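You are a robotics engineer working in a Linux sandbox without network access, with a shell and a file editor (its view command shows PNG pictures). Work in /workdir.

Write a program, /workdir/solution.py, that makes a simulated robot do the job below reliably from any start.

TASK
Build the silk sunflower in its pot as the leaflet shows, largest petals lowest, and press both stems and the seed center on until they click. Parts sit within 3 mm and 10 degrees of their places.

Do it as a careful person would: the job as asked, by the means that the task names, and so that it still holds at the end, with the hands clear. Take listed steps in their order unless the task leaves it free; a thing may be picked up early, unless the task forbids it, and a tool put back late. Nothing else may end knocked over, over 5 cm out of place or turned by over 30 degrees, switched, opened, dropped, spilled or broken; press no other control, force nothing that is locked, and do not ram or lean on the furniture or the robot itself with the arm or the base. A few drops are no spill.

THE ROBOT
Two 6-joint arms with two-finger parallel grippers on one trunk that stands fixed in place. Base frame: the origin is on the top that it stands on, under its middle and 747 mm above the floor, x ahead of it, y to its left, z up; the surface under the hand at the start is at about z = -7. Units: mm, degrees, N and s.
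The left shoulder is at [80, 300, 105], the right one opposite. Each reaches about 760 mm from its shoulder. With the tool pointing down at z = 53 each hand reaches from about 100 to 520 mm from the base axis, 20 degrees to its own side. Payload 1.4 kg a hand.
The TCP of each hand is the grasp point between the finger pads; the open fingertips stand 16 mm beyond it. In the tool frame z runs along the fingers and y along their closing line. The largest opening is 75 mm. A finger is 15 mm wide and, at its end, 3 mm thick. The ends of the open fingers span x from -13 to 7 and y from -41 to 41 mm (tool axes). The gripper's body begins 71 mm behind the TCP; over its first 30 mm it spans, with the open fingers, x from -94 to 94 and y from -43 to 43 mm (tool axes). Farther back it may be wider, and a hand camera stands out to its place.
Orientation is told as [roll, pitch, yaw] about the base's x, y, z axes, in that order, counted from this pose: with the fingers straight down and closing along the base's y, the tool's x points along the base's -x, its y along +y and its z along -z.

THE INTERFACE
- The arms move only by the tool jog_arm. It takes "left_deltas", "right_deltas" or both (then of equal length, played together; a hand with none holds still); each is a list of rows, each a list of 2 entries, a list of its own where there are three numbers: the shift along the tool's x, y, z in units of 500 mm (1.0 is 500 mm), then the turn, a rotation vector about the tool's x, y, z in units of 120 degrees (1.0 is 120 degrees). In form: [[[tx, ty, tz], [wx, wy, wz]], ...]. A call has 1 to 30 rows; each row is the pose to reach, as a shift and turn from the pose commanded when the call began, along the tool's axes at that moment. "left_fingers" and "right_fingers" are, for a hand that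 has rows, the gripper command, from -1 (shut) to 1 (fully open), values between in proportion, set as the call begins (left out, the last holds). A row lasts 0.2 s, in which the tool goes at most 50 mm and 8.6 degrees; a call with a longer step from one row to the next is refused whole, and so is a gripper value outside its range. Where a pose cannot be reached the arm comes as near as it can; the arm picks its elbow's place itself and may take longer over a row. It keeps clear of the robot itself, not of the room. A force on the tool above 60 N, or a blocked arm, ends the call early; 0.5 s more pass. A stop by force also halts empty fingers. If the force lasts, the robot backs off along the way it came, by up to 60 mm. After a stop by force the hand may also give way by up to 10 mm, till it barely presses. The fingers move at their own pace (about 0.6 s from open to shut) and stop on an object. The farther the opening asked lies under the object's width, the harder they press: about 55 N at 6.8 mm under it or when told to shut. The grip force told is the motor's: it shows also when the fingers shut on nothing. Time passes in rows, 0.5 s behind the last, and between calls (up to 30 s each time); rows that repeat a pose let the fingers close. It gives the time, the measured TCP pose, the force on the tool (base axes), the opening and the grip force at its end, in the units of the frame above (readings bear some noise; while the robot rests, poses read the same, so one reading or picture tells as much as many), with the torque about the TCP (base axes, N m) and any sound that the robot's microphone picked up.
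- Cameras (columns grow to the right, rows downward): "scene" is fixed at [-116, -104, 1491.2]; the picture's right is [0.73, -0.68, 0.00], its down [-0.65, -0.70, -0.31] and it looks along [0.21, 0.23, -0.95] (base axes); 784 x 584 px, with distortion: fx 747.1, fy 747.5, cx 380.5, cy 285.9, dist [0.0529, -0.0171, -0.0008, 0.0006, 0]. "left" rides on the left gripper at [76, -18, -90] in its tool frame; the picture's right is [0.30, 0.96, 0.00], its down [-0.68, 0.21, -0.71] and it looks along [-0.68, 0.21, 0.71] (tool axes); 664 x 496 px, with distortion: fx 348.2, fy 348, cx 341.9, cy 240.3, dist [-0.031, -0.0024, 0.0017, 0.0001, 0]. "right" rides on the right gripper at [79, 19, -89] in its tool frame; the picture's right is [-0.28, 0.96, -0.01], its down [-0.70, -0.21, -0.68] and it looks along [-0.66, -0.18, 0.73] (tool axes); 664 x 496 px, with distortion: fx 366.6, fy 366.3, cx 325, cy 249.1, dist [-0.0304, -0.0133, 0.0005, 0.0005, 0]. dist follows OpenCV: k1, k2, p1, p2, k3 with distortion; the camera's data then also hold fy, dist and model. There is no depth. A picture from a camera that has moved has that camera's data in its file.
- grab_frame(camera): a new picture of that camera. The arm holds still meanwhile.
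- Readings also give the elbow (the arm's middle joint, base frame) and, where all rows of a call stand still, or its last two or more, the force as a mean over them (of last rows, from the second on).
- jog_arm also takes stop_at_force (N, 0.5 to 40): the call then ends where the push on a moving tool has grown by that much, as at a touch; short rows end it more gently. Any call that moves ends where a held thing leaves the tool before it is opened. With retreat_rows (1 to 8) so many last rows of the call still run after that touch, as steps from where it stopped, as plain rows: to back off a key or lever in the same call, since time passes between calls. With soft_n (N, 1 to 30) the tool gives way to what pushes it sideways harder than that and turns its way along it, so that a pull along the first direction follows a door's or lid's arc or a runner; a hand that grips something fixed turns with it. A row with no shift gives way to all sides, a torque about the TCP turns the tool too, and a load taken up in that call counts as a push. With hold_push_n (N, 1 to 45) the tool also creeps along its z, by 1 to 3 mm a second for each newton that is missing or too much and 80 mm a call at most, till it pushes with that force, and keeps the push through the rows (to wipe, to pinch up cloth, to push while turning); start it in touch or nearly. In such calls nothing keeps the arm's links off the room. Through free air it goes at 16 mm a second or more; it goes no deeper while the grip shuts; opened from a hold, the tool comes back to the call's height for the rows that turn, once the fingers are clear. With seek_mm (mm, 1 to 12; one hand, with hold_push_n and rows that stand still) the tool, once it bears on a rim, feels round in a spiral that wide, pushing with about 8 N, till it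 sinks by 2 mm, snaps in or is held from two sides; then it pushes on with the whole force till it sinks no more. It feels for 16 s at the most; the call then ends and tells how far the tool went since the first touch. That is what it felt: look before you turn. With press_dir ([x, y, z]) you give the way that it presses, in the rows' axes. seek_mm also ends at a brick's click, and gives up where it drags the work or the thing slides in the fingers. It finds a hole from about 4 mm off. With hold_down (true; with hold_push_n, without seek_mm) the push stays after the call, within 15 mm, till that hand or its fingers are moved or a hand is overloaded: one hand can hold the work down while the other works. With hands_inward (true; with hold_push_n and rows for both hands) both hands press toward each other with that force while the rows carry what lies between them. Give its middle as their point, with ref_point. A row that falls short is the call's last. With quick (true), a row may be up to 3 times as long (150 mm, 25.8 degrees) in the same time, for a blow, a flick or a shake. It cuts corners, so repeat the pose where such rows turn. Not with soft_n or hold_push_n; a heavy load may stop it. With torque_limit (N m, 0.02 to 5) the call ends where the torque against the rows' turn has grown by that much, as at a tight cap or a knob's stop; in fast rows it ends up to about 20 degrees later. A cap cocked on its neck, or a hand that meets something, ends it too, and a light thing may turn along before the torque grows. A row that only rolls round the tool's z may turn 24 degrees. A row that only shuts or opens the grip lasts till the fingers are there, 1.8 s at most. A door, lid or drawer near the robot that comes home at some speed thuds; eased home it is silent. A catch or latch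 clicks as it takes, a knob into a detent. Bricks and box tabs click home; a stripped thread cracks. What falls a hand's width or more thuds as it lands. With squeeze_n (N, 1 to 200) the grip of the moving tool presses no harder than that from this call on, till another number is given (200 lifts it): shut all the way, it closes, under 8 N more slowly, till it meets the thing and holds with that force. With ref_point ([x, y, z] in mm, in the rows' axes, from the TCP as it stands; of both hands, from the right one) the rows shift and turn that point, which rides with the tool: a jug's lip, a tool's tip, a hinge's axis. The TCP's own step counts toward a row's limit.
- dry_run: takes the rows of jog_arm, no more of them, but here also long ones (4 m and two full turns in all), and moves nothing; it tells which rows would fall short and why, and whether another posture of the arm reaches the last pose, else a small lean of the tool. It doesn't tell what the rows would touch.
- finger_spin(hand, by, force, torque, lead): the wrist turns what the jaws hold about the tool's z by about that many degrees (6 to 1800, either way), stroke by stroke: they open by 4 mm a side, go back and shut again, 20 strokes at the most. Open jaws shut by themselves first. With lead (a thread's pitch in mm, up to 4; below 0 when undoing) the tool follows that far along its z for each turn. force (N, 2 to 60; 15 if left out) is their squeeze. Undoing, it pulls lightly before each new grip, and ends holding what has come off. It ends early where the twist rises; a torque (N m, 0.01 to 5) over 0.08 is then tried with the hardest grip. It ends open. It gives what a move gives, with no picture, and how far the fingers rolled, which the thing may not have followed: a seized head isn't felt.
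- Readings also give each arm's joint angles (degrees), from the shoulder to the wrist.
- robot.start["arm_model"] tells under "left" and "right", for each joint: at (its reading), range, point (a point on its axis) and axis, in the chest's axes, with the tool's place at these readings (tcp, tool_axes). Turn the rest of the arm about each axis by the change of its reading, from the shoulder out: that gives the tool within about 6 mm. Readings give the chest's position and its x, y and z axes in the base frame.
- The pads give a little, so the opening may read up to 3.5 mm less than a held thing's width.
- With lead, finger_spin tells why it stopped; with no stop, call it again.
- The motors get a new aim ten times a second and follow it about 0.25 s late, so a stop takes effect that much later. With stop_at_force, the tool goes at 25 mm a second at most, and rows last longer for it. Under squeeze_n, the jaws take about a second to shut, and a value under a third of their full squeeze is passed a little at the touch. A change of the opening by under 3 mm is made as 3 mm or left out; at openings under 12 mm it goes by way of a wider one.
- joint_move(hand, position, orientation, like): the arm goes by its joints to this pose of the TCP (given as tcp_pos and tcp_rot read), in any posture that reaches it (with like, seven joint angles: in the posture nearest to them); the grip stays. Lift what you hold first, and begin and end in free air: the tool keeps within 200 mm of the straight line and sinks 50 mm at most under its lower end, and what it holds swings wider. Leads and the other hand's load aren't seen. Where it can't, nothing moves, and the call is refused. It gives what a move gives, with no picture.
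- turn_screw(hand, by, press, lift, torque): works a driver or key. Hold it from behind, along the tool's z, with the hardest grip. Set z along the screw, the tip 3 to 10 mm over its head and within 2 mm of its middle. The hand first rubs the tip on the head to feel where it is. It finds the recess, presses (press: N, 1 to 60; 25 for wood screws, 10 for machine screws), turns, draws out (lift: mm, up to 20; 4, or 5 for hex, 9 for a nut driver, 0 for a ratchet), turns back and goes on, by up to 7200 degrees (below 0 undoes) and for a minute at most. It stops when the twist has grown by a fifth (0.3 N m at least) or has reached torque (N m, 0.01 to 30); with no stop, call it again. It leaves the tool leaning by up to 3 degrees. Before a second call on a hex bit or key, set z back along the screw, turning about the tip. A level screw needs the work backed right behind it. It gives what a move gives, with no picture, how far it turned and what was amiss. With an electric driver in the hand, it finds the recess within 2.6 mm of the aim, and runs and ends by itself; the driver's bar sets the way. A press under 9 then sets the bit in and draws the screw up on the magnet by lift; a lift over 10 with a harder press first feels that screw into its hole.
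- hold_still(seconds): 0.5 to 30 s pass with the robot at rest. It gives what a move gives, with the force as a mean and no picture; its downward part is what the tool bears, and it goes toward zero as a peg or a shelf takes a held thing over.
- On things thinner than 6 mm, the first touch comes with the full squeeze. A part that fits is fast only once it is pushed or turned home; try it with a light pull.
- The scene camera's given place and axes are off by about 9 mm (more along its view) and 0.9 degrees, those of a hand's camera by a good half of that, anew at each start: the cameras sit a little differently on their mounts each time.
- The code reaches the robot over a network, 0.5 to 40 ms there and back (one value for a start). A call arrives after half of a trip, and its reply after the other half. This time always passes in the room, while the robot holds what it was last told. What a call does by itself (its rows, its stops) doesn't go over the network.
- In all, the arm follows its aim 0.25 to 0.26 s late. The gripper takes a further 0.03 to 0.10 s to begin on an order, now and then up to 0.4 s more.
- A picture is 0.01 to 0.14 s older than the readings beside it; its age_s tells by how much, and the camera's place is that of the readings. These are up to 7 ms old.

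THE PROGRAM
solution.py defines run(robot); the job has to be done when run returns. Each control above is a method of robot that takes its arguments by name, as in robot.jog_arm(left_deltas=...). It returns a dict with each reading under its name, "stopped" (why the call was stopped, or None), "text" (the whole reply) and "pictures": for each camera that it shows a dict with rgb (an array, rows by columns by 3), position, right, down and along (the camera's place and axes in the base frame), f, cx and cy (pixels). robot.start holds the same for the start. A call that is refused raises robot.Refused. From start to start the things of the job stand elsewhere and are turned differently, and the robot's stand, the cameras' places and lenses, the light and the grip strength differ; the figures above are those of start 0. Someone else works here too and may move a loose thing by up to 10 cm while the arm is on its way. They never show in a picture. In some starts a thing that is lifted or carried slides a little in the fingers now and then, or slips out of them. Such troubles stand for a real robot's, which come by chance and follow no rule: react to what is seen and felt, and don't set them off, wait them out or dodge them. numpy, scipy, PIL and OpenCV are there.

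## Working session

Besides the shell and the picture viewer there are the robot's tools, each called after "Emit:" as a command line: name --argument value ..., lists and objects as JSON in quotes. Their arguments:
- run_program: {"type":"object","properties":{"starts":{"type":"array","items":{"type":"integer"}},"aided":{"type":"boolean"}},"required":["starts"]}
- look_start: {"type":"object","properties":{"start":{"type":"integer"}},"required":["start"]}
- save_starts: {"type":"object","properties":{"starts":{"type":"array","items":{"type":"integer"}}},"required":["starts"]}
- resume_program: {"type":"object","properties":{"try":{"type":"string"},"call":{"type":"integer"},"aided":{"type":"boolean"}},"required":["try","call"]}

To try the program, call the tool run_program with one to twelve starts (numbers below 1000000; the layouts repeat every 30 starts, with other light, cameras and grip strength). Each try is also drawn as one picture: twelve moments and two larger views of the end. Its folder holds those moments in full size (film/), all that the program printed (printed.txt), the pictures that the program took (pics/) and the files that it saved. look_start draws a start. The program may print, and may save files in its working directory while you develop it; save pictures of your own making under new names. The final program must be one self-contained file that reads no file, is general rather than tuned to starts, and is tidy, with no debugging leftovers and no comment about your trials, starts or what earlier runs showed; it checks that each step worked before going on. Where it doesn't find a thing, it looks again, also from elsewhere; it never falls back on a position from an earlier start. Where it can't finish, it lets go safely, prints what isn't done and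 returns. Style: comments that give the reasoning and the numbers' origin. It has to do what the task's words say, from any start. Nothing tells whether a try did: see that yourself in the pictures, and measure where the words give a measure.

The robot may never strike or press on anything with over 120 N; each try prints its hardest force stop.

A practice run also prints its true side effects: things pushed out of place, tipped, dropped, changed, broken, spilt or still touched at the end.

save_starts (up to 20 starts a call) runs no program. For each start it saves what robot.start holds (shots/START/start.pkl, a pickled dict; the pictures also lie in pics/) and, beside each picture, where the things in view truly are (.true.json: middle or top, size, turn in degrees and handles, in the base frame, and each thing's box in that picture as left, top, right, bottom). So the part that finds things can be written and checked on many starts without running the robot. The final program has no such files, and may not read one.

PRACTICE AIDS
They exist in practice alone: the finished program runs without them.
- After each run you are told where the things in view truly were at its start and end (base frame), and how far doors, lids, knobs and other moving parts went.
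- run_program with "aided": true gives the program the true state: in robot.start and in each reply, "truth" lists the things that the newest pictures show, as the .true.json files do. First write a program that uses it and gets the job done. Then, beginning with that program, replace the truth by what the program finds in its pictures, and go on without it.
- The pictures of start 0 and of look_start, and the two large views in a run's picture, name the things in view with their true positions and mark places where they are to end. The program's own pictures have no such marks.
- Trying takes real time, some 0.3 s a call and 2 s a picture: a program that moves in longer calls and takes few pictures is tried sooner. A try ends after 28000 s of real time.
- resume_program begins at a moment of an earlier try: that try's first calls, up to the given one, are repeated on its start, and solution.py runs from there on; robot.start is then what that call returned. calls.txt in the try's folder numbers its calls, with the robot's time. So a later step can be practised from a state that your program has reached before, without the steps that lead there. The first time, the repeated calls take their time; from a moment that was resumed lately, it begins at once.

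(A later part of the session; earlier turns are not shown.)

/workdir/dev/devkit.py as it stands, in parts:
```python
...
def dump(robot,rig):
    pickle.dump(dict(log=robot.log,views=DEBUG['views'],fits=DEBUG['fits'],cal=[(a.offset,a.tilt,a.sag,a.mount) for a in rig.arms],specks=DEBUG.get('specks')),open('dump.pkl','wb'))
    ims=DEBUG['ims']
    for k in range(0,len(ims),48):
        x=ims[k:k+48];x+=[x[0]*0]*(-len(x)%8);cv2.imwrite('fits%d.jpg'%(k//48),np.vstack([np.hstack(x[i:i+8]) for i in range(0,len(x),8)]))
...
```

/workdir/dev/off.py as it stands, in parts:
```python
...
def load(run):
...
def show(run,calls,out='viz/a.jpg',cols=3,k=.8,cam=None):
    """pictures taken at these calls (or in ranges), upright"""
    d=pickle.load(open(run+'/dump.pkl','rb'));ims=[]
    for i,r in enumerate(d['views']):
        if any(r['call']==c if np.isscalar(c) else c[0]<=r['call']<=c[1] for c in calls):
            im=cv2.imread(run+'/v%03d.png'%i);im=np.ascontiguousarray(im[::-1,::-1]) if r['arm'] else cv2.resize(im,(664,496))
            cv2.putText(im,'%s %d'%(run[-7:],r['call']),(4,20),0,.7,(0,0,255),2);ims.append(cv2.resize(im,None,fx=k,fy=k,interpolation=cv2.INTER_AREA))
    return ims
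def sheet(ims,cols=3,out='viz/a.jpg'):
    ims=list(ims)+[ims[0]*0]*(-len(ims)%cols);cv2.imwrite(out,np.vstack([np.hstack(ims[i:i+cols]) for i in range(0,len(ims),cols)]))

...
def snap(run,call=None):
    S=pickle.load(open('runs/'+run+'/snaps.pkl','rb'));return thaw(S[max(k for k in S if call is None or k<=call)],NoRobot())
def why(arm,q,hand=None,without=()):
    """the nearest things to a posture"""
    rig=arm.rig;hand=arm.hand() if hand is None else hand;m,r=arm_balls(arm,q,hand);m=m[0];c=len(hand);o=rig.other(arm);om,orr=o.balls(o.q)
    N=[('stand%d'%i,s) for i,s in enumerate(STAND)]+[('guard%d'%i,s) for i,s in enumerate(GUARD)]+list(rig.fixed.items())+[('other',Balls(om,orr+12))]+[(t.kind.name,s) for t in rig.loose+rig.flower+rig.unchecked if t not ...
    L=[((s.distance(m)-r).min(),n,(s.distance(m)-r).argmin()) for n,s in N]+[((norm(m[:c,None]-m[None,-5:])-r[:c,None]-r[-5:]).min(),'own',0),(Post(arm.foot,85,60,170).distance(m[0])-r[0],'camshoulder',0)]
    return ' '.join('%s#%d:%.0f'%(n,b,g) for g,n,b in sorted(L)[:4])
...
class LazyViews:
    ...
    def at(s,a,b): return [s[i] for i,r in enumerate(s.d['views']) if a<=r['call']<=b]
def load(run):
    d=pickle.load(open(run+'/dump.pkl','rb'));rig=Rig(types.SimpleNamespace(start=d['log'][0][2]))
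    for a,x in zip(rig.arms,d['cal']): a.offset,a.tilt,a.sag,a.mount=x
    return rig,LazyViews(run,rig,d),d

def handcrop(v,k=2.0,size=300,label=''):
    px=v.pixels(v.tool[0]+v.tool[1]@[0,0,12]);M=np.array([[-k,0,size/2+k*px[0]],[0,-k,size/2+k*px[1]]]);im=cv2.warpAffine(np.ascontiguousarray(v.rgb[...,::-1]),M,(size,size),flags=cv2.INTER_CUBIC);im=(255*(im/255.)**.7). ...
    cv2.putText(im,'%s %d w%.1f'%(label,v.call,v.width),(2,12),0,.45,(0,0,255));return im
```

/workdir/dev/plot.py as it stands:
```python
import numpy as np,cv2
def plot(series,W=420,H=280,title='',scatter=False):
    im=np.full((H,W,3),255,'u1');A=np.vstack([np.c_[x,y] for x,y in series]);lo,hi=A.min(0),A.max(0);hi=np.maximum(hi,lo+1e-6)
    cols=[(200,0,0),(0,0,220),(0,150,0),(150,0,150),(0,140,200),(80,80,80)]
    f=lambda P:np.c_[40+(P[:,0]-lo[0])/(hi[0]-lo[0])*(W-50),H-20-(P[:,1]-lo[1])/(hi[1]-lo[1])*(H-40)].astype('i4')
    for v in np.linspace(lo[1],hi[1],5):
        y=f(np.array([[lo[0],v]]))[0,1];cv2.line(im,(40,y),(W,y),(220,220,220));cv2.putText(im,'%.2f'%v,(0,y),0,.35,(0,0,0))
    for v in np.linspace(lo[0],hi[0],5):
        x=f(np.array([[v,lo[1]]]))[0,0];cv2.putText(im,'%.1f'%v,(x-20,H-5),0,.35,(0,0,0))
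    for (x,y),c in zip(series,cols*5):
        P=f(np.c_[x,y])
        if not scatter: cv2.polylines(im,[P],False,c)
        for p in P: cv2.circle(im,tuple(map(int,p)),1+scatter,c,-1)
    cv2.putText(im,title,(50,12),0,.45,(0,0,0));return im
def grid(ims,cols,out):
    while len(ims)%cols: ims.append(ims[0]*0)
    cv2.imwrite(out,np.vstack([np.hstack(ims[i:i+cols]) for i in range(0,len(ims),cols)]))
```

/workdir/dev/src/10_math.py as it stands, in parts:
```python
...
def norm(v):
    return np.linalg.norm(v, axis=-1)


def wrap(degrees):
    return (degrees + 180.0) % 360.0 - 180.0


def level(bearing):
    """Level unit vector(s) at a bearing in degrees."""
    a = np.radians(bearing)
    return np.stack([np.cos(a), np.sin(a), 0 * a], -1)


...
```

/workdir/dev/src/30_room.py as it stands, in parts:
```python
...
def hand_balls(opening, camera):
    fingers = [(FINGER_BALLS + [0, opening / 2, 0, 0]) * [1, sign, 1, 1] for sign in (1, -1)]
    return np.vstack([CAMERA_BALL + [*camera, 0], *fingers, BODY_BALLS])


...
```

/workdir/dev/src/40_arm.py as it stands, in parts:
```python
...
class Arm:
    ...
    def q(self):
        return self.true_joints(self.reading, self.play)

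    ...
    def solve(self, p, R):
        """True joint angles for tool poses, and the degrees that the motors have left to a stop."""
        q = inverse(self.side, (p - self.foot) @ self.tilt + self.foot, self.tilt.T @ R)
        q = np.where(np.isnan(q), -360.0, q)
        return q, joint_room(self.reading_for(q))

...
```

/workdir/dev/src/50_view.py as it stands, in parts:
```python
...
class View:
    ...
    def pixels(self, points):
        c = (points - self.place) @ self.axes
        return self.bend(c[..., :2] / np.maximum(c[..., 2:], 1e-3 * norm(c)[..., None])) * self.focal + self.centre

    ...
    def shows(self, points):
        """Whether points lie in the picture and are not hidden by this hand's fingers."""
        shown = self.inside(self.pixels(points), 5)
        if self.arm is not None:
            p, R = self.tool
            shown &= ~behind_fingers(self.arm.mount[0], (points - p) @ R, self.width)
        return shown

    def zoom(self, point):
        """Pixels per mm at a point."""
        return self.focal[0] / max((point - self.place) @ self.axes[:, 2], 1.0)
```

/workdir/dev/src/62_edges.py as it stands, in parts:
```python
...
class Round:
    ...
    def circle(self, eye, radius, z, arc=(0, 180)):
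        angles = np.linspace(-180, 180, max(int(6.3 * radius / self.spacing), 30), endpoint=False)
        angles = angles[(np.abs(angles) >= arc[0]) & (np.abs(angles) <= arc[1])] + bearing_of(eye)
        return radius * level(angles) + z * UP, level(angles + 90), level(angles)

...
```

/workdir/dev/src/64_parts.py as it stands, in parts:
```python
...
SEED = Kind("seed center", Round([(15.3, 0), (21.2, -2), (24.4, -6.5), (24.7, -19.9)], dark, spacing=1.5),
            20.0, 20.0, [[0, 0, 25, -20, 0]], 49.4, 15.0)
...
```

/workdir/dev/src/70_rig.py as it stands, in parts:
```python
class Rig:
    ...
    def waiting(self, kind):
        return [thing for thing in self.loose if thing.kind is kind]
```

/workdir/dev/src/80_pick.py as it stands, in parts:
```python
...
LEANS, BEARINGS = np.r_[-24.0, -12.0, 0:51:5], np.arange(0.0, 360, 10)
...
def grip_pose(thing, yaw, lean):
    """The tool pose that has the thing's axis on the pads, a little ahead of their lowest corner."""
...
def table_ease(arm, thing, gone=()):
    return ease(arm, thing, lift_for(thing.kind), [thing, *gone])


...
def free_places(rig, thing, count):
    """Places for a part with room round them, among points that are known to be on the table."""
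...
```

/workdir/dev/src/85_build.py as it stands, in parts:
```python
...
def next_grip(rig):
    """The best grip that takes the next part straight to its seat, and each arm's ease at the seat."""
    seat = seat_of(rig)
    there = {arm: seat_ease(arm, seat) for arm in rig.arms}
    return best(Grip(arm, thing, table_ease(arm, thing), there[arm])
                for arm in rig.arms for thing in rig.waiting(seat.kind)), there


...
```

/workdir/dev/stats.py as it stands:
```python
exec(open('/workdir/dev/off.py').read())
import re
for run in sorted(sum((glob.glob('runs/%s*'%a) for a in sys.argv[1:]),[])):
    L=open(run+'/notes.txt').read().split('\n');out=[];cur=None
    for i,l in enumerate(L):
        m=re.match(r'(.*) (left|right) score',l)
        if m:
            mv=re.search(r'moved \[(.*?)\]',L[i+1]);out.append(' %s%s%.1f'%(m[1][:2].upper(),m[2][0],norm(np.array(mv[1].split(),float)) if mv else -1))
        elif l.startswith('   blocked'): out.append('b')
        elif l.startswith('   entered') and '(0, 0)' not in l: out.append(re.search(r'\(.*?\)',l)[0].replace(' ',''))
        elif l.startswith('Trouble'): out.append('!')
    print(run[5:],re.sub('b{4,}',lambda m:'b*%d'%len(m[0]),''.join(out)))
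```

Emit:
run_program --starts '[39,63,64,65,67,68,72,79,85,88]' --aided true

```text
start 39: the program ran to its end; ended at 1561 s after 1403 calls; force stops 0; side effects: none; picture: runs/037_start39/film.png
truly, at the start (base frame, mm): weighted cream planter middle [299.0, 207.0, 32.0], turned -121.0 degrees; red bow collar middle [395.0, -63.0, 6.0], turned -160.0 degrees; silk leaf middle [125.0, -22.0, 6.0], turned -169.0 degrees; silk leaf middle [308.0, -298.0, 6.0], turned 163.0 degrees; green calyx middle [528.0, 368.0, 2.0], turned -80.0 degrees; large petal ring middle [318.0, 416.0, 4.0], turned -106.0 degrees; middle petal ring middle [134.0, 502.0, 5.0], turned 49.0 degrees; small petal ring middle [608.0, 485.0, 3.0], turned -107.0 degrees; long lower stem middle [350.0, 47.0, 51.0], turned 179.0 degrees; thick upper stem middle [416.0, 41.0, 49.0], turned 95.0 degrees; brown seed center middle [155.0, 122.0, 8.0], turned 137.0 degrees; stem block middle [383.0, 44.0, 15.0], turned -94.0 degrees; leaflet middle [589.0, -70.0, 125.0], turned -107.0 degrees
truly, at the end (base frame, mm): weighted cream planter middle [299.0, 210.0, 32.0], turned -122.0 degrees; red bow collar middle [294.0, 226.0, 78.0], turned -161.0 degrees; silk leaf middle [266.0, 189.0, 93.0], turned -147.0 degrees; silk leaf middle [337.0, 223.0, 107.0], turned 19.0 degrees; large petal ring middle [299.0, 210.0, 153.0], turned -150.0 degrees; middle petal ring middle [300.0, 210.0, 168.0], turned -64.0 degrees; small petal ring middle [299.0, 211.0, 186.0], turned -158.0 degrees; brown seed center middle [299.0, 210.0, 203.0], turned 148.0 degrees; stem block middle [383.0, 44.0, 15.0], turned -95.0 degrees
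Trouble: the bow is not where it was 198
The bow has slid in the fingers.
The bow has slid in the fingers.
Trouble: the bow does not go on 496
Setting the leaf down elsewhere, for a better grip.
The sunflower is built; all three clicks were heard.
TRUE BOW 46/17/0 LEA 61/39/0/14 LEA 75/40/3/-180 LAR 121/0/0 MID 136/1/1 SMA 154/1/0 SEE 171/0/0 cpu 102 mem 324

start 63: the program ran to its end; ended at 1229 s after 989 calls; force stops 0; side effects: none; picture: runs/037_start63/film.png
truly, at the start (base frame, mm): weighted cream planter middle [201.0, -193.0, 26.0], turned -14.0 degrees; red bow collar middle [415.0, -194.0, 1.0], turned 114.0 degrees; silk leaf middle [401.0, -2.0, 1.0], turned -120.0 degrees; silk leaf middle [171.0, -494.0, 1.0], turned 30.0 degrees; green calyx middle [266.0, -63.0, -3.0], turned -80.0 degrees; large petal ring middle [288.0, 146.0, -2.0], turned -63.0 degrees; middle petal ring middle [473.0, 438.0, -1.0], turned 175.0 degrees; small petal ring middle [158.0, 452.0, -2.0], turned -148.0 degrees; long lower stem middle [382.0, -102.0, 46.0], turned 100.0 degrees; thick upper stem middle [447.0, -104.0, 43.0], turned 40.0 degrees; brown seed center middle [308.0, -209.0, 3.0], turned 56.0 degrees; stem block middle [415.0, -103.0, 10.0], turned -92.0 degrees; leaflet middle [616.0, -186.0, 129.0], turned -85.0 degrees
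truly, at the end (base frame, mm): weighted cream planter middle [207.0, -206.0, 26.0], turned -14.0 degrees; silk leaf middle [205.0, -245.0, 87.0], turned -93.0 degrees; silk leaf middle [215.0, -168.0, 100.0], turned 78.0 degrees; large petal ring middle [207.0, -207.0, 145.0], turned -103.0 degrees; middle petal ring middle [207.0, -207.0, 158.0], turned 86.0 degrees; small petal ring middle [207.0, -206.0, 179.0], turned 44.0 degrees; brown seed center middle [207.0, -206.0, 195.0], turned 56.0 degrees
Setting the seed center down elsewhere, for a better grip.
The middle petal ring has slid in the fingers.
Setting the small petal ring down elsewhere, for a better grip.
The sunflower is built; all three clicks were heard.
TRUE BOW 47/15/0 LEA 62/39/0/10 LEA 76/39/5/-179 CAL 124/1/0 LAR 121/1/0 MID 135/1/1 SMA 156/0/0 LOW 53/0/0 UPP 132/0/0 SEE 172/0/0 cpu 107 mem 287

start 64: the program ran to its end; ended at 1222 s after 680 calls; force stops 0; side effects: sf calyx is still touched; picture: runs/037_start64/film.png
truly, at the start (base frame, mm): weighted cream planter middle [179.0, -5.0, 33.0], turned 67.0 degrees; red bow collar middle [306.0, -353.0, 7.0], turned -126.0 degrees; silk leaf middle [154.0, -192.0, 7.0], turned 83.0 degrees; silk leaf middle [426.0, -231.0, 7.0], turned -51.0 degrees; green calyx middle [571.0, 232.0, 3.0], turned 56.0 degrees; large petal ring middle [249.0, 163.0, 4.0], turned -58.0 degrees; middle petal ring middle [452.0, 570.0, 5.0], turned -114.0 degrees; small petal ring middle [514.0, 353.0, 4.0], turned -95.0 degrees; long lower stem middle [388.0, -105.0, 54.0], turned -93.0 degrees; thick upper stem middle [440.0, -61.0, 51.0], turned -24.0 degrees; brown seed center middle [471.0, -322.0, 9.0], turned 29.0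 degrees; stem block middle [414.0, -83.0, 17.0], turned -49.0 degrees; leaflet middle [630.0, -145.0, 133.0], turned -82.0 degrees
truly, at the end (base frame, mm): weighted cream planter middle [180.0, -6.0, 33.0], turned 67.0 degrees; red bow collar middle [170.0, -19.0, 82.0], turned -38.0 degrees; silk leaf middle [149.0, 21.0, 111.0], turned 138.0 degrees; silk leaf middle [217.0, -25.0, 97.0], turned -27.0 degrees; green calyx middle [285.0, 342.0, 304.0], turned 84.0 degrees; large petal ring middle [249.0, 163.0, 4.0], turned -58.0 degrees; middle petal ring middle [452.0, 570.0, 5.0], turned -114.0 degrees; small petal ring middle [514.0, 353.0, 4.0], turned -95.0 degrees; thick upper stem middle [180.0, -6.0, 168.0], turned 18.0 degrees; brown seed center middle [471.0, -322.0, 9.0], turned 29.0 degrees
Trouble: no way to take the leaf 273
Trouble: no way to take the leaf 273
Trouble: the bow is not where it was 275
The calyx has slid in the fingers.
The calyx has slid in the fingers.
Trouble: a pose is out of the left arm's reach 632
Trouble: a pose is out of the left arm's reach 635
Giving up: the calyx cannot be put on.
Not done: the calyx is not on; the large petal ring is not on; the middle petal ring is not on; the small petal ring is not on; the seed center is not on.
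TRUE BOW 48/16/0 LEA 76/41/3/176 LEA 62/42/0/11 CAL 263/363/33 LAR -28/183/0 MID -27/637/0 SMA -28/490/0 UPP 131/0/0 SEE -23/430/0 cpu 273 mem 339

start 65: the program ran to its end; ended at 1099 s after 868 calls; force stops 0; side effects: none; picture: runs/037_start65/film.png
truly, at the start (base frame, mm): weighted cream planter middle [288.0, 319.0, 33.0], turned 45.0 degrees; red bow collar middle [404.0, -155.0, 7.0], turned 24.0 degrees; silk leaf middle [195.0, -50.0, 7.0], turned -129.0 degrees; silk leaf middle [393.0, 82.0, 7.0], turned -100.0 degrees; green calyx middle [188.0, 632.0, 4.0], turned 146.0 degrees; large petal ring middle [331.0, 496.0, 5.0], turned -84.0 degrees; middle petal ring middle [22.0, 511.0, 6.0], turned 144.0 degrees; small petal ring middle [627.0, 597.0, 5.0], turned -30.0 degrees; long lower stem middle [219.0, 153.0, 53.0], turned -71.0 degrees; thick upper stem middle [284.0, 169.0, 50.0], turned -117.0 degrees; brown seed center middle [320.0, -62.0, 10.0], turned -67.0 degrees; stem block middle [252.0, 161.0, 17.0], turned -77.0 degrees; leaflet middle [562.0, 110.0, 126.0], turned -92.0 degrees
truly, at the end (base frame, mm): weighted cream planter middle [304.0, 321.0, 33.0], turned 45.0 degrees; red bow collar middle [300.0, 306.0, 79.0], turned -18.0 degrees; silk leaf middle [344.0, 316.0, 94.0], turned -7.0 degrees; silk leaf middle [266.0, 333.0, 107.0], turned 163.0 degrees; large petal ring middle [306.0, 324.0, 153.0], turned -98.0 degrees; middle petal ring middle [305.0, 324.0, 166.0], turned 80.0 degrees; small petal ring middle [305.0, 321.0, 186.0], turned -62.0 degrees; brown seed center middle [304.0, 321.0, 203.0], turned -6.0 degrees
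The bow is turned by 31 degrees.
The sunflower is built; all three clicks were heard.
TRUE BOW 46/16/0 LEA 62/40/0/11 LEA 75/40/4/-179 LAR 121/4/0 MID 134/3/1 SMA 155/1/2 SEE 172/0/2 cpu 89 mem 304

start 67: the program ran to its end; ended at 1665 s after 974 calls; force stops 0; side effects: none; picture: runs/037_start67/film.png
truly, at the start (base frame, mm): weighted cream planter middle [295.0, 157.0, 25.0], turned 7.0 degrees; red bow collar middle [311.0, -42.0, 0.0], turned -26.0 degrees; silk leaf middle [387.0, -287.0, 0.0], turned -113.0 degrees; silk leaf middle [206.0, -142.0, 0.0], turned 119.0 degrees; green calyx middle [525.0, 299.0, -3.0], turned -134.0 degrees; large petal ring middle [352.0, 378.0, -2.0], turned -104.0 degrees; middle petal ring middle [98.0, 501.0, -1.0], turned -117.0 degrees; small petal ring middle [656.0, 259.0, -2.0], turned 141.0 degrees; long lower stem middle [290.0, 45.0, 45.0], turned -19.0 degrees; thick upper stem middle [349.0, 72.0, 42.0], turned 158.0 degrees; brown seed center middle [124.0, 113.0, 3.0], turned -154.0 degrees; stem block middle [320.0, 59.0, 10.0], turned -66.0 degrees; leaflet middle [619.0, -39.0, 119.0], turned -99.0 degrees
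truly, at the end (base frame, mm): weighted cream planter middle [299.0, 150.0, 25.0], turned 8.0 degrees; red bow collar middle [294.0, 135.0, 71.0], turned -18.0 degrees; silk leaf middle [338.0, 145.0, 86.0], turned -7.0 degrees; silk leaf middle [262.0, 162.0, 98.0], turned 162.0 degrees; large petal ring middle [299.0, 150.0, 143.0], turned -152.0 degrees; middle petal ring middle [299.0, 150.0, 158.0], turned 94.0 degrees; small petal ring middle [299.0, 150.0, 176.0], turned 108.0 degrees; thick upper stem middle [299.0, 150.0, 153.0], turned -161.0 degrees; brown seed center middle [88.0, 39.0, 3.0], turned -155.0 degrees; stem block middle [319.0, 59.0, 10.0], turned -66.0 degrees
The small petal ring has slid in the fingers.
Trouble: the small petal ring does not go on 778
Trouble: the seed center is not where it was 844
Trouble: no way to take the seed center 858
Trouble: the left arm has no grip on the seed center 868
Trouble: no way to take the seed center 874
Giving up: the seed center cannot be put on.
Not done: the seed center is not on.
TRUE BOW 47/16/0 LEA 63/39/0/11 LEA 75/39/4/-180 LAR 122/0/0 MID 137/0/1 SMA 156/0/1 UPP 132/0/0 SEE -23/238/0 cpu 249 mem 312

start 68: the program ran to its end; ended at 1260 s after 956 calls; force stops 0; side effects: none; picture: runs/037_start68/film.png
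truly, at the start (base frame, mm): weighted cream planter middle [150.0, -92.0, 33.0], turned -107.0 degrees; red bow collar middle [317.0, -547.0, 6.0], turned 81.0 degrees; silk leaf middle [174.0, -259.0, 6.0], turned -89.0 degrees; silk leaf middle [319.0, -248.0, 6.0], turned -103.0 degrees; green calyx middle [526.0, -29.0, 2.0], turned 75.0 degrees; large petal ring middle [185.0, 103.0, 3.0], turned -92.0 degrees; middle petal ring middle [173.0, 437.0, 4.0], turned 69.0 degrees; small petal ring middle [197.0, 280.0, 3.0], turned 69.0 degrees; long lower stem middle [300.0, -112.0, 53.0], turned 72.0 degrees; thick upper stem middle [365.0, -86.0, 51.0], turned -74.0 degrees; brown seed center middle [294.0, -435.0, 8.0], turned -55.0 degrees; leaflet middle [545.0, -329.0, 139.0], turned -83.0 degrees; stem block middle [332.0, -99.0, 16.0], turned -68.0 degrees
truly, at the end (base frame, mm): weighted cream planter middle [149.0, -85.0, 33.0], turned -107.0 degrees; silk leaf middle [108.0, -82.0, 97.0], turned 175.0 degrees; silk leaf middle [190.0, -96.0, 111.0], turned -15.0 degrees; large petal ring middle [149.0, -86.0, 159.0], turned -139.0 degrees; middle petal ring middle [149.0, -86.0, 173.0], turned -97.0 degrees; small petal ring middle [149.0, -85.0, 194.0], turned 55.0 degrees; thick upper stem middle [149.0, -85.0, 170.0], turned -96.0 degrees; brown seed center middle [149.0, -85.0, 212.0], turned 39.0 degrees
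The bow is turned by 27 degrees.
The bow is turned by 34 degrees.
The leaf is turned by 12 degrees.
The sunflower is built; all three clicks were heard.
TRUE BOW 46/17/0 LEA 61/41/0/8 LEA 74/42/4/178 LAR 120/1/0 MID 133/1/1 SMA 153/0/0 UPP 130/0/0 SEE 170/0/0 cpu 94 mem 292

start 72: the program ran to its end; ended at 1351 s after 997 calls; force stops 0; side effects: none; picture: runs/037_start72/film.png
truly, at the start (base frame, mm): weighted cream planter middle [175.0, 70.0, 28.0], turned -176.0 degrees; red bow collar middle [61.0, -138.0, 2.0], turned 72.0 degrees; silk leaf middle [219.0, -94.0, 2.0], turned 40.0 degrees; silk leaf middle [338.0, -246.0, 2.0], turned -125.0 degrees; green calyx middle [463.0, 244.0, -2.0], turned 137.0 degrees; large petal ring middle [309.0, 253.0, -1.0], turned -74.0 degrees; middle petal ring middle [109.0, 596.0, 0.0], turned 2.0 degrees; small petal ring middle [621.0, 370.0, -1.0], turned -18.0 degrees; long lower stem middle [306.0, 20.0, 48.0], turned 92.0 degrees; thick upper stem middle [367.0, -7.0, 45.0], turned -158.0 degrees; brown seed center middle [283.0, -340.0, 4.0], turned -123.0 degrees; leaflet middle [529.0, -62.0, 130.0], turned -88.0 degrees; stem block middle [336.0, 7.0, 11.0], turned -114.0 degrees
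truly, at the end (base frame, mm): weighted cream planter middle [179.0, 61.0, 28.0], turned -176.0 degrees; red bow collar middle [165.0, 53.0, 75.0], turned -61.0 degrees; silk leaf middle [161.0, 97.0, 103.0], turned 116.0 degrees; silk leaf middle [205.0, 31.0, 90.0], turned -49.0 degrees; large petal ring middle [179.0, 61.0, 149.0], turned -124.0 degrees; middle petal ring middle [179.0, 61.0, 163.0], turned -138.0 degrees; small petal ring middle [179.0, 62.0, 183.0], turned -91.0 degrees; thick upper stem middle [179.0, 61.0, 159.0], turned -167.0 degrees; brown seed center middle [179.0, 61.0, 200.0], turned -23.0 degrees
Setting the bow down elsewhere, for a better grip.
Trouble: the right arm has no grip on the bow 228
Setting the bow down elsewhere, for a better grip.
The bow has slid in the fingers.
The sunflower is built; all three clicks were heard.
TRUE BOW 47/16/0 LEA 74/40/4/177 LEA 61/40/0/12 LAR 120/0/0 MID 134/0/1 SMA 153/1/0 UPP 130/0/0 SEE 170/0/0 cpu 116 mem 316

start 79: the program ran to its end; ended at 1166 s after 884 calls; force stops 0; side effects: none; picture: runs/037_start79/film.png
truly, at the start (base frame, mm): weighted cream planter middle [226.0, -13.0, 24.0], turned 173.0 degrees; red bow collar middle [187.0, -362.0, -1.0], turned -139.0 degrees; silk leaf middle [326.0, -8.0, -1.0], turned 90.0 degrees; silk leaf middle [333.0, -278.0, -1.0], turned 3.0 degrees; green calyx middle [628.0, 184.0, -5.0], turned 164.0 degrees; large petal ring middle [325.0, 165.0, -3.0], turned -80.0 degrees; middle petal ring middle [547.0, 485.0, -3.0], turned -179.0 degrees; small petal ring middle [507.0, 183.0, -4.0], turned 44.0 degrees; long lower stem middle [315.0, -138.0, 44.0], turned 33.0 degrees; thick upper stem middle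 [365.0, -97.0, 41.0], turned 36.0 degrees; brown seed center middle [372.0, -420.0, 1.0], turned -129.0 degrees; leaflet middle [603.0, -226.0, 124.0], turned -77.0 degrees; stem block middle [340.0, -117.0, 8.0], turned -51.0 degrees
truly, at the end (base frame, mm): weighted cream planter middle [228.0, -18.0, 24.0], turned 173.0 degrees; red bow collar middle [212.0, -15.0, 70.0], turned -102.0 degrees; silk leaf middle [236.0, 20.0, 97.0], turned 78.0 degrees; silk leaf middle [225.0, -57.0, 84.0], turned -94.0 degrees; large petal ring middle [228.0, -18.0, 143.0], turned -116.0 degrees; middle petal ring middle [227.0, -18.0, 156.0], turned 98.0 degrees; small petal ring middle [228.0, -18.0, 176.0], turned -9.0 degrees; thick upper stem middle [228.0, -18.0, 152.0], turned 21.0 degrees; brown seed center middle [228.0, -18.0, 192.0], turned -51.0 degrees
The sunflower is built; all three clicks were heard.
TRUE BOW 47/16/0 LEA 74/39/4/-180 LEA 61/39/0/8 LAR 121/0/0 MID 135/1/0 SMA 155/0/0 UPP 131/0/0 SEE 171/0/0 cpu 120 mem 296

start 85: the program ran to its end; ended at 1079 s after 880 calls; force stops 0; side effects: none; picture: runs/037_start85/film.png
truly, at the start (base frame, mm): weighted cream planter middle [322.0, 280.0, 27.0], turned -157.0 degrees; red bow collar middle [116.0, -129.0, 1.0], turned -158.0 degrees; silk leaf middle [237.0, 52.0, 1.0], turned 39.0 degrees; silk leaf middle [286.0, -67.0, 1.0], turned 3.0 degrees; green calyx middle [534.0, 495.0, -2.0], turned -62.0 degrees; large petal ring middle [272.0, 492.0, -1.0], turned -60.0 degrees; middle petal ring middle [29.0, 588.0, 0.0], turned -177.0 degrees; small petal ring middle [405.0, 796.0, -1.0], turned 49.0 degrees; long lower stem middle [366.0, 164.0, 47.0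], turned 134.0 degrees; thick upper stem middle [433.0, 162.0, 45.0], turned 135.0 degrees; brown seed center middle [405.0, -149.0, 4.0], turned 22.0 degrees; stem block middle [399.0, 163.0, 11.0], turned -92.0 degrees; leaflet middle [601.0, 104.0, 137.0], turned -90.0 degrees
truly, at the end (base frame, mm): weighted cream planter middle [323.0, 280.0, 27.0], turned -157.0 degrees; red bow collar middle [317.0, 265.0, 74.0], turned -19.0 degrees; silk leaf middle [285.0, 293.0, 102.0], turned 162.0 degrees; silk leaf middle [362.0, 276.0, 89.0], turned -7.0 degrees; large petal ring middle [323.0, 280.0, 148.0], turned -108.0 degrees; middle petal ring middle [323.0, 279.0, 162.0], turned 71.0 degrees; small petal ring middle [323.0, 280.0, 182.0], turned -13.0 degrees; brown seed center middle [323.0, 280.0, 200.0], turned 65.0 degrees
The small petal ring sits 6 mm too high.
   [873] ['heard: pop']
The sunflower is built; all three clicks were heard.
TRUE BOW 47/16/0 LEA 75/40/4/-179 LEA 62/39/0/12 LAR 121/0/0 MID 135/1/1 SMA 155/0/1 UPP 131/0/0 SEE 173/0/0 cpu 88 mem 282

start 88: the program ran to its end; ended at 1298 s after 971 calls; force stops 0; side effects: none; picture: runs/037_start88/film.png
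truly, at the start (base frame, mm): weighted cream planter middle [293.0, 108.0, 32.0], turned -71.0 degrees; red bow collar middle [393.0, -160.0, 6.0], turned 33.0 degrees; silk leaf middle [361.0, -349.0, 6.0], turned -152.0 degrees; green calyx middle [491.0, 270.0, 2.0], turned 4.0 degrees; large petal ring middle [332.0, 289.0, 3.0], turned -112.0 degrees; middle petal ring middle [632.0, 301.0, 4.0], turned 83.0 degrees; small petal ring middle [425.0, 612.0, 3.0], turned 31.0 degrees; long lower stem middle [338.0, -6.0, 53.0], turned -175.0 degrees; thick upper stem middle [407.0, -4.0, 50.0], turned -3.0 degrees; brown seed center middle [260.0, -149.0, 8.0], turned 44.0 degrees; leaflet middle [591.0, -119.0, 132.0], turned -84.0 degrees; stem block middle [373.0, -5.0, 15.0], turned -89.0 degrees
truly, at the end (base frame, mm): weighted cream planter middle [299.0, 104.0, 32.0], turned -71.0 degrees; red bow collar middle [293.0, 89.0, 81.0], turned -20.0 degrees; silk leaf middle [260.0, 118.0, 110.0], turned 159.0 degrees; silk leaf middle [339.0, 95.0, 96.0], turned -12.0 degrees; large petal ring middle [299.0, 104.0, 157.0], turned -146.0 degrees; middle petal ring middle [298.0, 103.0, 172.0], turned 39.0 degrees; small petal ring middle [299.0, 104.0, 192.0], turned -53.0 degrees; brown seed center middle [298.0, 104.0, 211.0], turned 69.0 degrees
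The sunflower is built; all three clicks were heard.
TRUE BOW 47/16/0 LEA 75/41/4/179 LEA 62/41/0/8 CAL 123/1/0 LAR 120/0/0 MID 135/1/1 SMA 154/0/0 LOW 53/0/0 SEE 172/1/0 cpu 110 mem 274
```

```bash
cd /workdir && python3 dev/stats.py 037; N() { grep -v 'fit#\|spot v' runs/037_start$1/notes.txt | cut -c1-110; }; N 64 | awk '/^calyx/{f=1} f' | head -16; grep 'fit#' runs/037_start64/notes.txt | awk -F'[][]' '$2>=610 && $2<=635' | cut -c7-110; N 85 | tail -16
cat > /tmp/a.py <<'EOF'
exec(open('/workdir/dev/off.py').read())
run='runs/037_start64';rig,V,d=load(run)
for k in range(608,636):
    for t in d['log'][k][2].get('truth',[]):
        if 'calyx' in t['name'] and (k>620 or k%4==0): print(k,d['log'][k][0],t['centre'],t['tilt'],d['log'][k][2].get('left_gripper_width'),d['log'][k][2].get('left_force'))
sheet([handcrop(v,1.5) for v in V.at(610,636)],4)
EOF
python3 /tmp/a.py
```

```text
037_start39  LOl0.3! BOr0.4b*4(0,-1.5)b*5!b*4(0,-1.5)b(-1.5,0) LEl1.0 LEr0.0 LEl0.2 UPl0.1 CAl0.7 LAl0.8 MIl1.2 SMl2.0b(-1.5,0) SEl0.5
037_start63  LOr0.1 SEr0.3 BOr0.8 LEl0.9 LEr0.4 UPl0.8 CAl0.4 LAl0.9 MIl0.4 SMl0.9 SMl0.5 SEl0.4
037_start64  LOr0.2!!!! BOr0.1 LEr1.4!!! LEl0.8 UPr1.4 CAl0.8!!!!!!!!!!!!!!!!!!
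037_start65  LOl1.0 BOl0.1 LEl0.3 LEl0.2 UPl1.0 CAl0.1 LAl0.5 MIl0.5 SMl1.1 SEl0.5
037_start67  LOl0.4 BOl0.8 LEr1.0 LEl0.3 UPl0.6 CAl0.5 LAl0.6 MIl0.4 SMl0.9b!b(-1.5,0)!!!!!!!!!!!!!!!!!!
037_start68  LOr0.2 BOr0.8 LEr0.4 LEr0.8 UPl0.6 CAl0.3 LAl0.1 MIl0.3 SMr0.3 SEr0.4
037_start72  LOr0.7! BOr0.0 BOl0.6 LEr0.2 LEl0.7 UPl0.4 CAl0.4 LAl0.1 MIl0.1 SMl0.7 SEr0.3
037_start79  LOr0.2 BOr0.1 LEr0.6 LEr0.1 UPl0.1 CAl0.4 LAl0.4 MIl0.1 SMl0.4 SEr0.4
037_start85  LOl0.1 BOl1.0 LEl0.2 LEl0.5 UPl0.3 CAl1.0 LAl0.3 MIl0.1 SMl0.8 SEl0.6
037_start88  LOl0.1 BOr0.4 LEl1.3 LEr0.5 UPl0.6 CAl0.4 LAl0.3 MIl0.2 SMl0.7 SEl0.3
calyx left score 7.0 lean 30 yaw 350
The calyx has slid in the fingers.
@626
The calyx has slid in the fingers.
Trouble: a pose is out of the left arm's reach 632
@633
Trouble: a pose is out of the left arm's reach 635
@636
Trouble: a pose is out of the left arm's reach 638
@639
Trouble: a pose is out of the left arm's reach 639
@640
Trouble: a pose is out of the left arm's reach 642
@643
Trouble: a pose is out of the left arm's reach 645
@646
fit#134 [610] shares [0.92 0.94] moved [ 0.95  0.14 -0.95] turn [-0.1 -0.4 -0. ] scale 1.032
fit#135 [612] shares [0.95] moved [ 0.76 -0.15  0.19] turn [ 0. -0. -0.] scale 1.032
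fit#136 [612] shares [0.93] moved [ 0.45 -0.15  0.71] turn [ 0. -0. -0.] scale 1.032
fit#137 [626] shares [0.61] moved [-0.18  0.24 -0.38] turn [ 0.  -0.2  0. ] scale 1.034
fit#138 [626] shares [0.95] moved [-0.55  0.22 -0.19] turn [-0.  -6.7 -0. ] scale 1.032
fit#139 [629] shares [0.93 1.   0.85] moved [-0.06 -0.01 -0.07] turn [ 0.1 -0.4  0. ] scale 1.032
fit#140 [632] shares [0.38] moved [-0.28 -0.13 -0.02] turn [ 0. -0.  0.] scale 1.033
fit#141 [632] shares [0.87] moved [-0.76  0.8  -0.35] turn [  0.3 -12.9   0. ] scale 1.035
fit#142 [635] shares [0.94 1.   0.86 0.96] moved [-0.06 -0.02  0.04] turn [ 0.1 -0.4  0. ] scale 1.032
The small petal ring sits 6 mm too high.
   down [-0.4  0.6  4.7] [-1.8 -0.4  8.8] clicks 0 807
@810
small petal ring: 4.8 mm high, 0 degrees askew, leans 3 814
The small petal ring is on.
@814
seed center left score 6.6 lean 35 yaw 310
@836
   entered (0, 0) [ 0.3  0.4 -5.3] 852
   [867] ['heard: snap']
   down [-0.3 -0.1  0.3] [-0.3  1.5  6.5] clicks 1 871
   [873] ['heard: pop']
@874
seed center: 0.0 mm high, 0 degrees askew, leans 0 878
The seed center is on.
The sunflower is built; all three clicks were heard.
608 grab_frame [571.0, 232.0, 3.0] 0 None None
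612 grab_frame [571.0, 232.0, 3.0] 0 None None
616 jog_arm [571.0, 232.0, 3.0] 0 39.1 [4.0, 0.2, 1.7]
620 jog_arm [571.0, 232.0, 3.0] 0 39.1 [-2.8, 1.0, 1.1]
621 jog_arm [571.0, 232.0, 3.0] 0 39.1 [0.5, 0.2, 1.2]
622 jog_arm [571.0, 232.0, 3.0] 0 39.1 [1.0, 0.3, 1.5]
623 jog_arm [571.0, 232.0, 3.0] 0 39.1 [-0.1, 0.1, 2.0]
624 jog_arm [571.0, 233.0, 3.0] 0 22.5 [-0.6, 1.0, 1.8]
625 jog_arm [569.0, 233.0, 21.0] 4 22.4 [0.0, 0.5, -2.7]
626 grab_frame [569.0, 233.0, 21.0] 4 None None
627 jog_arm [480.0, 76.0, 207.0] 29 22.5 [2.8, -0.6, 1.6]
628 jog_arm [265.0, -26.0, 160.0] 14 22.5 [2.2, -1.8, 1.2]
629 grab_frame [265.0, -26.0, 160.0] 14 None None
630 jog_arm [181.0, -9.0, 244.0] 13 22.5 [1.5, -2.7, 4.0]
631 jog_arm [180.0, -8.0, 239.0] 13 22.5 [0.0, 1.8, -1.9]
632 grab_frame [180.0, -8.0, 239.0] 13 None None
633 jog_arm [180.0, -8.0, 239.0] 13 22.4 [-0.2, 1.6, -1.5]
634 jog_arm [230.0, 51.0, 194.0] 23 22.4 [1.2, -0.2, 0.9]
635 grab_frame [230.0, 51.0, 194.0] 23 None None
```

View /workdir/viz/a.jpg

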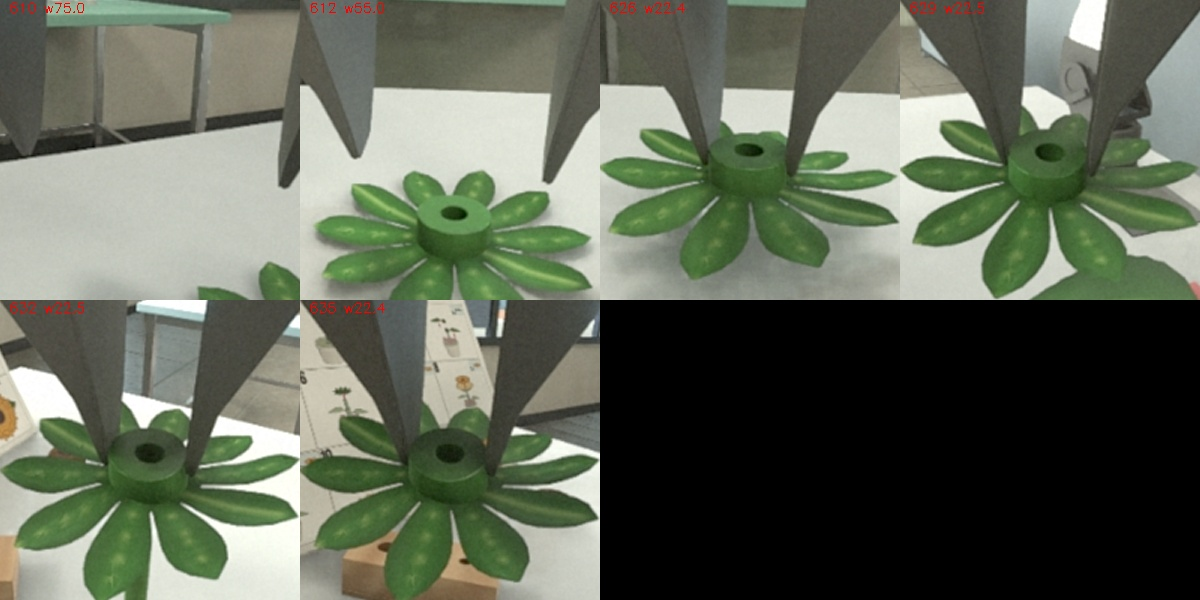

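```bash
cd /workdir && N() { grep -v 'fit#\|spot v' runs/037_start$1/notes.txt | cut -c1-110; }; N 67 | awk '/where it was 844/{f=1} f' | grep -v '^@' | uniq -c | head -12; N 64 | sed -n '/lower stem is on/,/^bow/p' | grep -v '^@'
cat > /tmp/a.py <<'EOF'
exec(open('/workdir/dev/off.py').read())
import collections
R=snap('037_start67');seed=R.waiting(SEED)[0];print(seed.p,[(a.shyness,a.favour) for a in R.arms],len(free_places(R,seed,40)))
g,there=next_grip(R)
for a in R.arms:
    e=table_ease(a,seed);print(a.name,'here',e.max(1).round(1),'\n there',there[a].max(1).round(1))
    for k in np.argsort(-e.ravel())[:4]:
        i,j=np.unravel_index(k,e.shape);p,Rr=grip_pose(seed,BEARINGS[j]+seed.facing,LEANS[i]);q,room=a.solve(p,Rr)
        print('  ',LEANS[i],wrap(BEARINGS[j]+seed.facing).round(),e[i,j].round(1),room.round(),q.round(),why(a,q,hand_balls(65,a.told_mount[0]),[seed]))
EOF
python3 /tmp/a.py
```

```text
      1 Trouble: the seed center is not where it was 844
      1 Trouble: no way to take the seed center 858
      1 Trouble: the left arm has no grip on the seed center 868
      1 Trouble: no way to take the seed center 874
      1 Trouble: no way to take the seed center 881
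      1 Trouble: no way to take the seed center 888
      1 Trouble: no way to take the seed center 894
      1 Trouble: no way to take the seed center 901
      1 Trouble: no way to take the seed center 907
      1 Trouble: no way to take the seed center 914
      1 Trouble: no way to take the seed center 920
      1 Trouble: no way to take the seed center 927
The lower stem is on.
Trouble: no way to take the leaf 273
Trouble: no way to take the leaf 273
Trouble: no way to take the leaf 273
Trouble: the bow is not where it was 275
bow right score 6.0 lean 20 yaw 41
[70.14 38.68 16.51] [(-12.0, 0.0006553600000000003), (-12.0, 0.0002621440000000001)] 40
left here [-1.6 -2.4 -0.  -2.2 -4.8 -1.5 -2.5 -5.1 -0.9 -3.7 -0.3 -3.2 -0.2] 
 there [  0.5  -2.8  -9.2 -10.3  -5.6  -0.3   5.    7.3   6.9   6.6   6.2   5.9   5.4]
   0.0 40.0 -0.0 2.0 [ 79.  -1. 132.  50.  89. 119.] other#36:-36 stand0#0:-22 stand1#0:-16 table#1:12
   50.0 0.0 -0.2 2.0 [110.  16. 120.  66. 135. 119.] stand0#21:-68 guard0#42:-65 stand1#37:-59 table#0:2
   40.0 10.0 -0.3 2.0 [103.  14. 118.  67. 125. 119.] stand1#37:-92 guard0#42:-78 stand0#21:-55 other#27:-8
   30.0 20.0 -0.9 1.0 [ 97.  11. 118.  65. 116. 120.] guard0#37:-81 stand1#37:-60 stand0#35:-46 other#20:-26
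right here [-0.1 -1.4 -5.  -0.7 -1.7 -4.  -6.1 -1.  -3.4 -5.6 -1.7 -4.2 -0.4] 
 there [ -3.9 -12.1 -13.5 -14.5 -15.5 -16.5 -15.5 -14.5 -13.5 -12.5   6.3   5.9   5.6]
   -24.0 50.0 -0.1 9.0 [79. 47. 71. 83. 78. 26.] stand1#0:-9 stand0#0:3 leaf#36:10 guard0#39:13
   50.0 0.0 -0.4 2.0 [106.  28. 101.  68. 137. 113.] guard0#41:-89 stand1#41:-71 stand0#21:-68 table#0:3
   50.0 -180.0 -0.6 2.0 [  70.   32.   97.   74.   43. -120.] stand0#10:-10 large petal ring#36:-7 middle petal ring#36:3 table#0:3
   5.0 -30.0 -0.7 2.0 [ 83.  17. 110.  56.  93. 113.] stand0#17:-34 guard0#42:-10 stand1#42:12 table#1:13
```

```bash
cd /workdir && cat > /tmp/a.py <<'EOF'
exec(open('/workdir/dev/off.py').read())
S=pickle.load(open('runs/037_start67/snaps.pkl','rb'))
for c in sorted(S):
    if 835<c<900:
        R=snap('037_start67',c);print(c,[(t.p.round(),[v for v in t.views]) for t in R.waiting(SEED)],R.working.name)
R=snap('037_start67',859);seed=R.waiting(SEED)[0];print([a.offset for a in R.arms]);print([(t.kind.name,t.p.round()) for t in R.flower[:1]])
for a in R.arms:
  a.shyness=0;R.working=None
  for P in ([88,39],):
    seed.p[:2]=P;e=table_ease(a,seed);print(a.name,P,'here',e.max(1).round(1))
    for lean,yaw in ((30,-90),(30,-75),(30,-60),(35,-100),(20,-90)) if a.side>0 else ():
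        p,Rr=grip_pose(seed,yaw*1.,lean*1.);q,room=a.solve(p,Rr);print('  ',lean,yaw,room.round(),why(a,q,hand_balls(65,a.told_mount[0]),[seed]))
sheet(show('runs/037_start67',[(845,862)],k=.6)[:6],3)
EOF
python3 /tmp/a.py
```

```text
838 [(array([109., 111.,  17.]), [])] left
842 [(array([109., 111.,  17.]), [])] left
844 [] left
858 [(array([72., 38., 19.]), [])] right
864 [(array([72., 37., 19.]), [])] left
868 [(array([71., 37., 18.]), [])] left
874 [(array([71., 38., 17.]), [])] right
881 [(array([71., 36., 18.]), [])] left
888 [(array([70., 37., 18.]), [])] right
894 [(array([72., 37., 19.]), [])] left
[array([ 1.5 ,  0.15, -0.15,  2.87,  1.3 ,  3.33]), array([-0.95,  0.56, -0.36,  4.72, -0.48, -3.3 ])]
[('pot', array([283., 146.,  63.]))]
left [88, 39] here [ 3.  -5.6 -4.  -6.5 -1.7 -4.6 -7.  -2.4 -5.  -1.2 -3.6  3.7 -3.1]
   30 -90 30.0 other#31:-52 stand0#19:-32 guard0#36:3 stand1#20:4
   30 -75 30.0 other#31:-50 stand0#19:-28 guard0#36:-13 stand1#36:9
   30 -60 32.0 other#31:-43 stand0#18:-29 guard0#36:-29 stand1#36:-8
   35 -100 26.0 other#32:-56 stand0#20:-26 guard3#0:-3 stand1#20:-0
   20 -90 40.0 other#31:-47 stand0#19:-36 guard0#36:-2 stand1#27:6
right [88, 39] here [ 2.8 -0.4 -0.1 -1.9 -0.5 -2.8 -0.8 -3.1 -2.1 -1.  -3.5 -2.5 -2.4]
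```

View /workdir/viz/a.jpg

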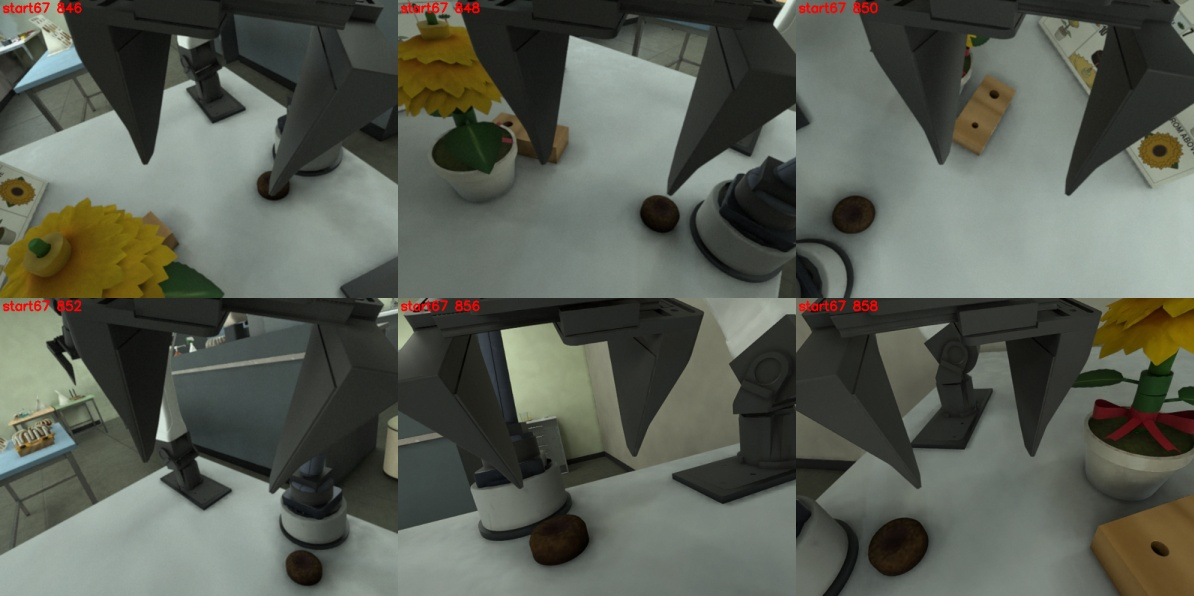

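```bash
cd /workdir && cat > dev/frames.py <<'EOF'
exec(open('/workdir/dev/off.py').read())
for run in sorted(sum((glob.glob('runs/%s*'%a) for a in sys.argv[1:]),[])):
    if not os.path.exists(run+'/dump.pkl'): continue
    d=pickle.load(open(run+'/dump.pkl','rb'));S=pickle.load(open(run+'/snaps.pkl','rb'));P=[];E=[]
    for n,idx,p,R,scale,spread,a,k,prof,low in d['fits']:
        if spread[0]==.8 or (spread[0]==5 and p[2]>110):
            T=[t for t in d['log'][n][2].get('truth',[]) if not any(w in t['name'] for w in('leaf','bow','block'))]
            if T:
                t=min(T,key=lambda t:norm((t['centre']-p)[:2]))
                if norm((t['centre']-p)[:2])<32: P.append(p[:2]);E.append((p-t['centre'])[:2])
    P,E=np.array(P),np.array(E);A=np.zeros((len(P),2,3));A[:,0,0]=A[:,1,1]=1;A[:,0,2]=-np.radians(P[:,1]);A[:,1,2]=np.radians(P[:,0])
    x=np.linalg.lstsq(A.reshape(-1,3),E.ravel(),rcond=None)[0];st=d['log'][0][2]
    print(run[5:],'shift,turn',x.round(1),'rest %.1f'%np.median(norm(E-A@x)),'chest',st['chest position'])
EOF
python3 dev/frames.py 036 037
```

```text
036_start29 shift,turn [18.   3.4  0.3] rest 1.0 chest [0.0, -0.0, 104.8]
036_start36 shift,turn [-9.7 -0.2 -0.1] rest 1.4 chest [0.0, -0.1, 105.1]
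036_start41 shift,turn [-8.9  4.7 -1.1] rest 1.3 chest [-0.1, -0.1, 105.1]
036_start50 shift,turn [-7.  -0.1 -0. ] rest 1.0 chest [0.1, 0.2, 105.0]
036_start56 shift,turn [ 2.8  2.1 -1.2] rest 1.0 chest [0.0, -0.1, 104.9]
036_start62 shift,turn [-7.8  3.5 -0. ] rest 1.3 chest [-0.1, 0.1, 105.0]
036_start63 shift,turn [-1.6 -3.   3.1] rest 7.1 chest [0.1, -0.0, 104.9]
036_start70 shift,turn [ 3.4  3.2 -0.7] rest 1.1 chest [-0.0, -0.0, 105.1]
036_start73 shift,turn [-10.9  -0.2  -0.6] rest 0.7 chest [-0.1, 0.1, 104.9]
036_start81 shift,turn [ 7.5 -5.4  1.2] rest 0.9 chest [-0.0, 0.1, 104.9]
036_start87 shift,turn [-1.8  0.3  0.8] rest 1.2 chest [0.0, 0.1, 105.1]
037_start39 shift,turn [15.5 -1.1 -0.3] rest 0.8 chest [0.1, -0.0, 104.8]
037_start63 shift,turn [ 3.4 -7.2  3.8] rest 1.6 chest [0.1, -0.0, 104.9]
037_start64 shift,turn [-12.5   2.5  -1.1] rest 1.5 chest [0.0, -0.0, 104.8]
037_start65 shift,turn [-2.7  2.6 -1.1] rest 0.9 chest [-0.0, -0.1, 105.0]
037_start67 shift,turn [-16.6  -0.4  -0.7] rest 0.8 chest [0.1, 0.0, 105.1]
037_start68 shift,turn [ 0.6  2.5 -0.1] rest 1.1 chest [-0.0, 0.0, 105.0]
037_start72 shift,turn [-2.8 -1.4  0.3] rest 0.8 chest [-0.1, -0.0, 104.9]
037_start79 shift,turn [-6.4 -2.7  1. ] rest 1.0 chest [0.1, 0.1, 105.0]
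037_start85 shift,turn [-8.7  4.1 -0.4] rest 0.5 chest [0.2, 0.0, 105.1]
037_start88 shift,turn [-6.6  2.6 -3.2] rest 1.4 chest [-0.1, 0.1, 105.1]
```

```bash
cd /workdir && cat > /tmp/a.py <<'EOF'
exec(open('/workdir/dev/off.py').read())
ims=[]
for r,dx in (('037_start67',-16.6),('036_start29',18),('037_start39',15.5)):
    rig,V,d=load('runs/'+r);R=snap(r);c=[]
    for i in range(len(V)):
        if d['views'][i]['arm'] and d['views'][i]['width']>70:
            v=V[i]
            if v.shows(np.array([[30,0,0.],[0,40,0],[0,-40,0]])).all(): c.append((-v.zoom(np.zeros(3)),i))
    for _,i in sorted(c)[:2]:
        v=V[i];im=np.ascontiguousarray(v.rgb[...,::-1])
        for x,col in ((0,(0,0,255)),(dx,(0,255,0))):
            for p in v.pixels([x,0,R.table]+62*level(np.arange(0.,360,8))): cv2.circle(im,tuple(p.astype(int)),1,col,-1)
            for s in (1,-1):
                cv2.polylines(im,[v.pixels(np.array([[x+60+a*38,s*300+b*102,R.table] for a,b in ((1,1),(1,-1),(-1,-1),(-1,1))])).astype(np.int32)],True,col) if s!=v.arm.side else 0
        im=np.ascontiguousarray(im[::-1,::-1]);cv2.putText(im,r,(4,20),0,.7,(0,0,255),2);ims.append(im)
sheet(ims[:4],2)
EOF
python3 /tmp/a.py
```

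```text
(no output)
```

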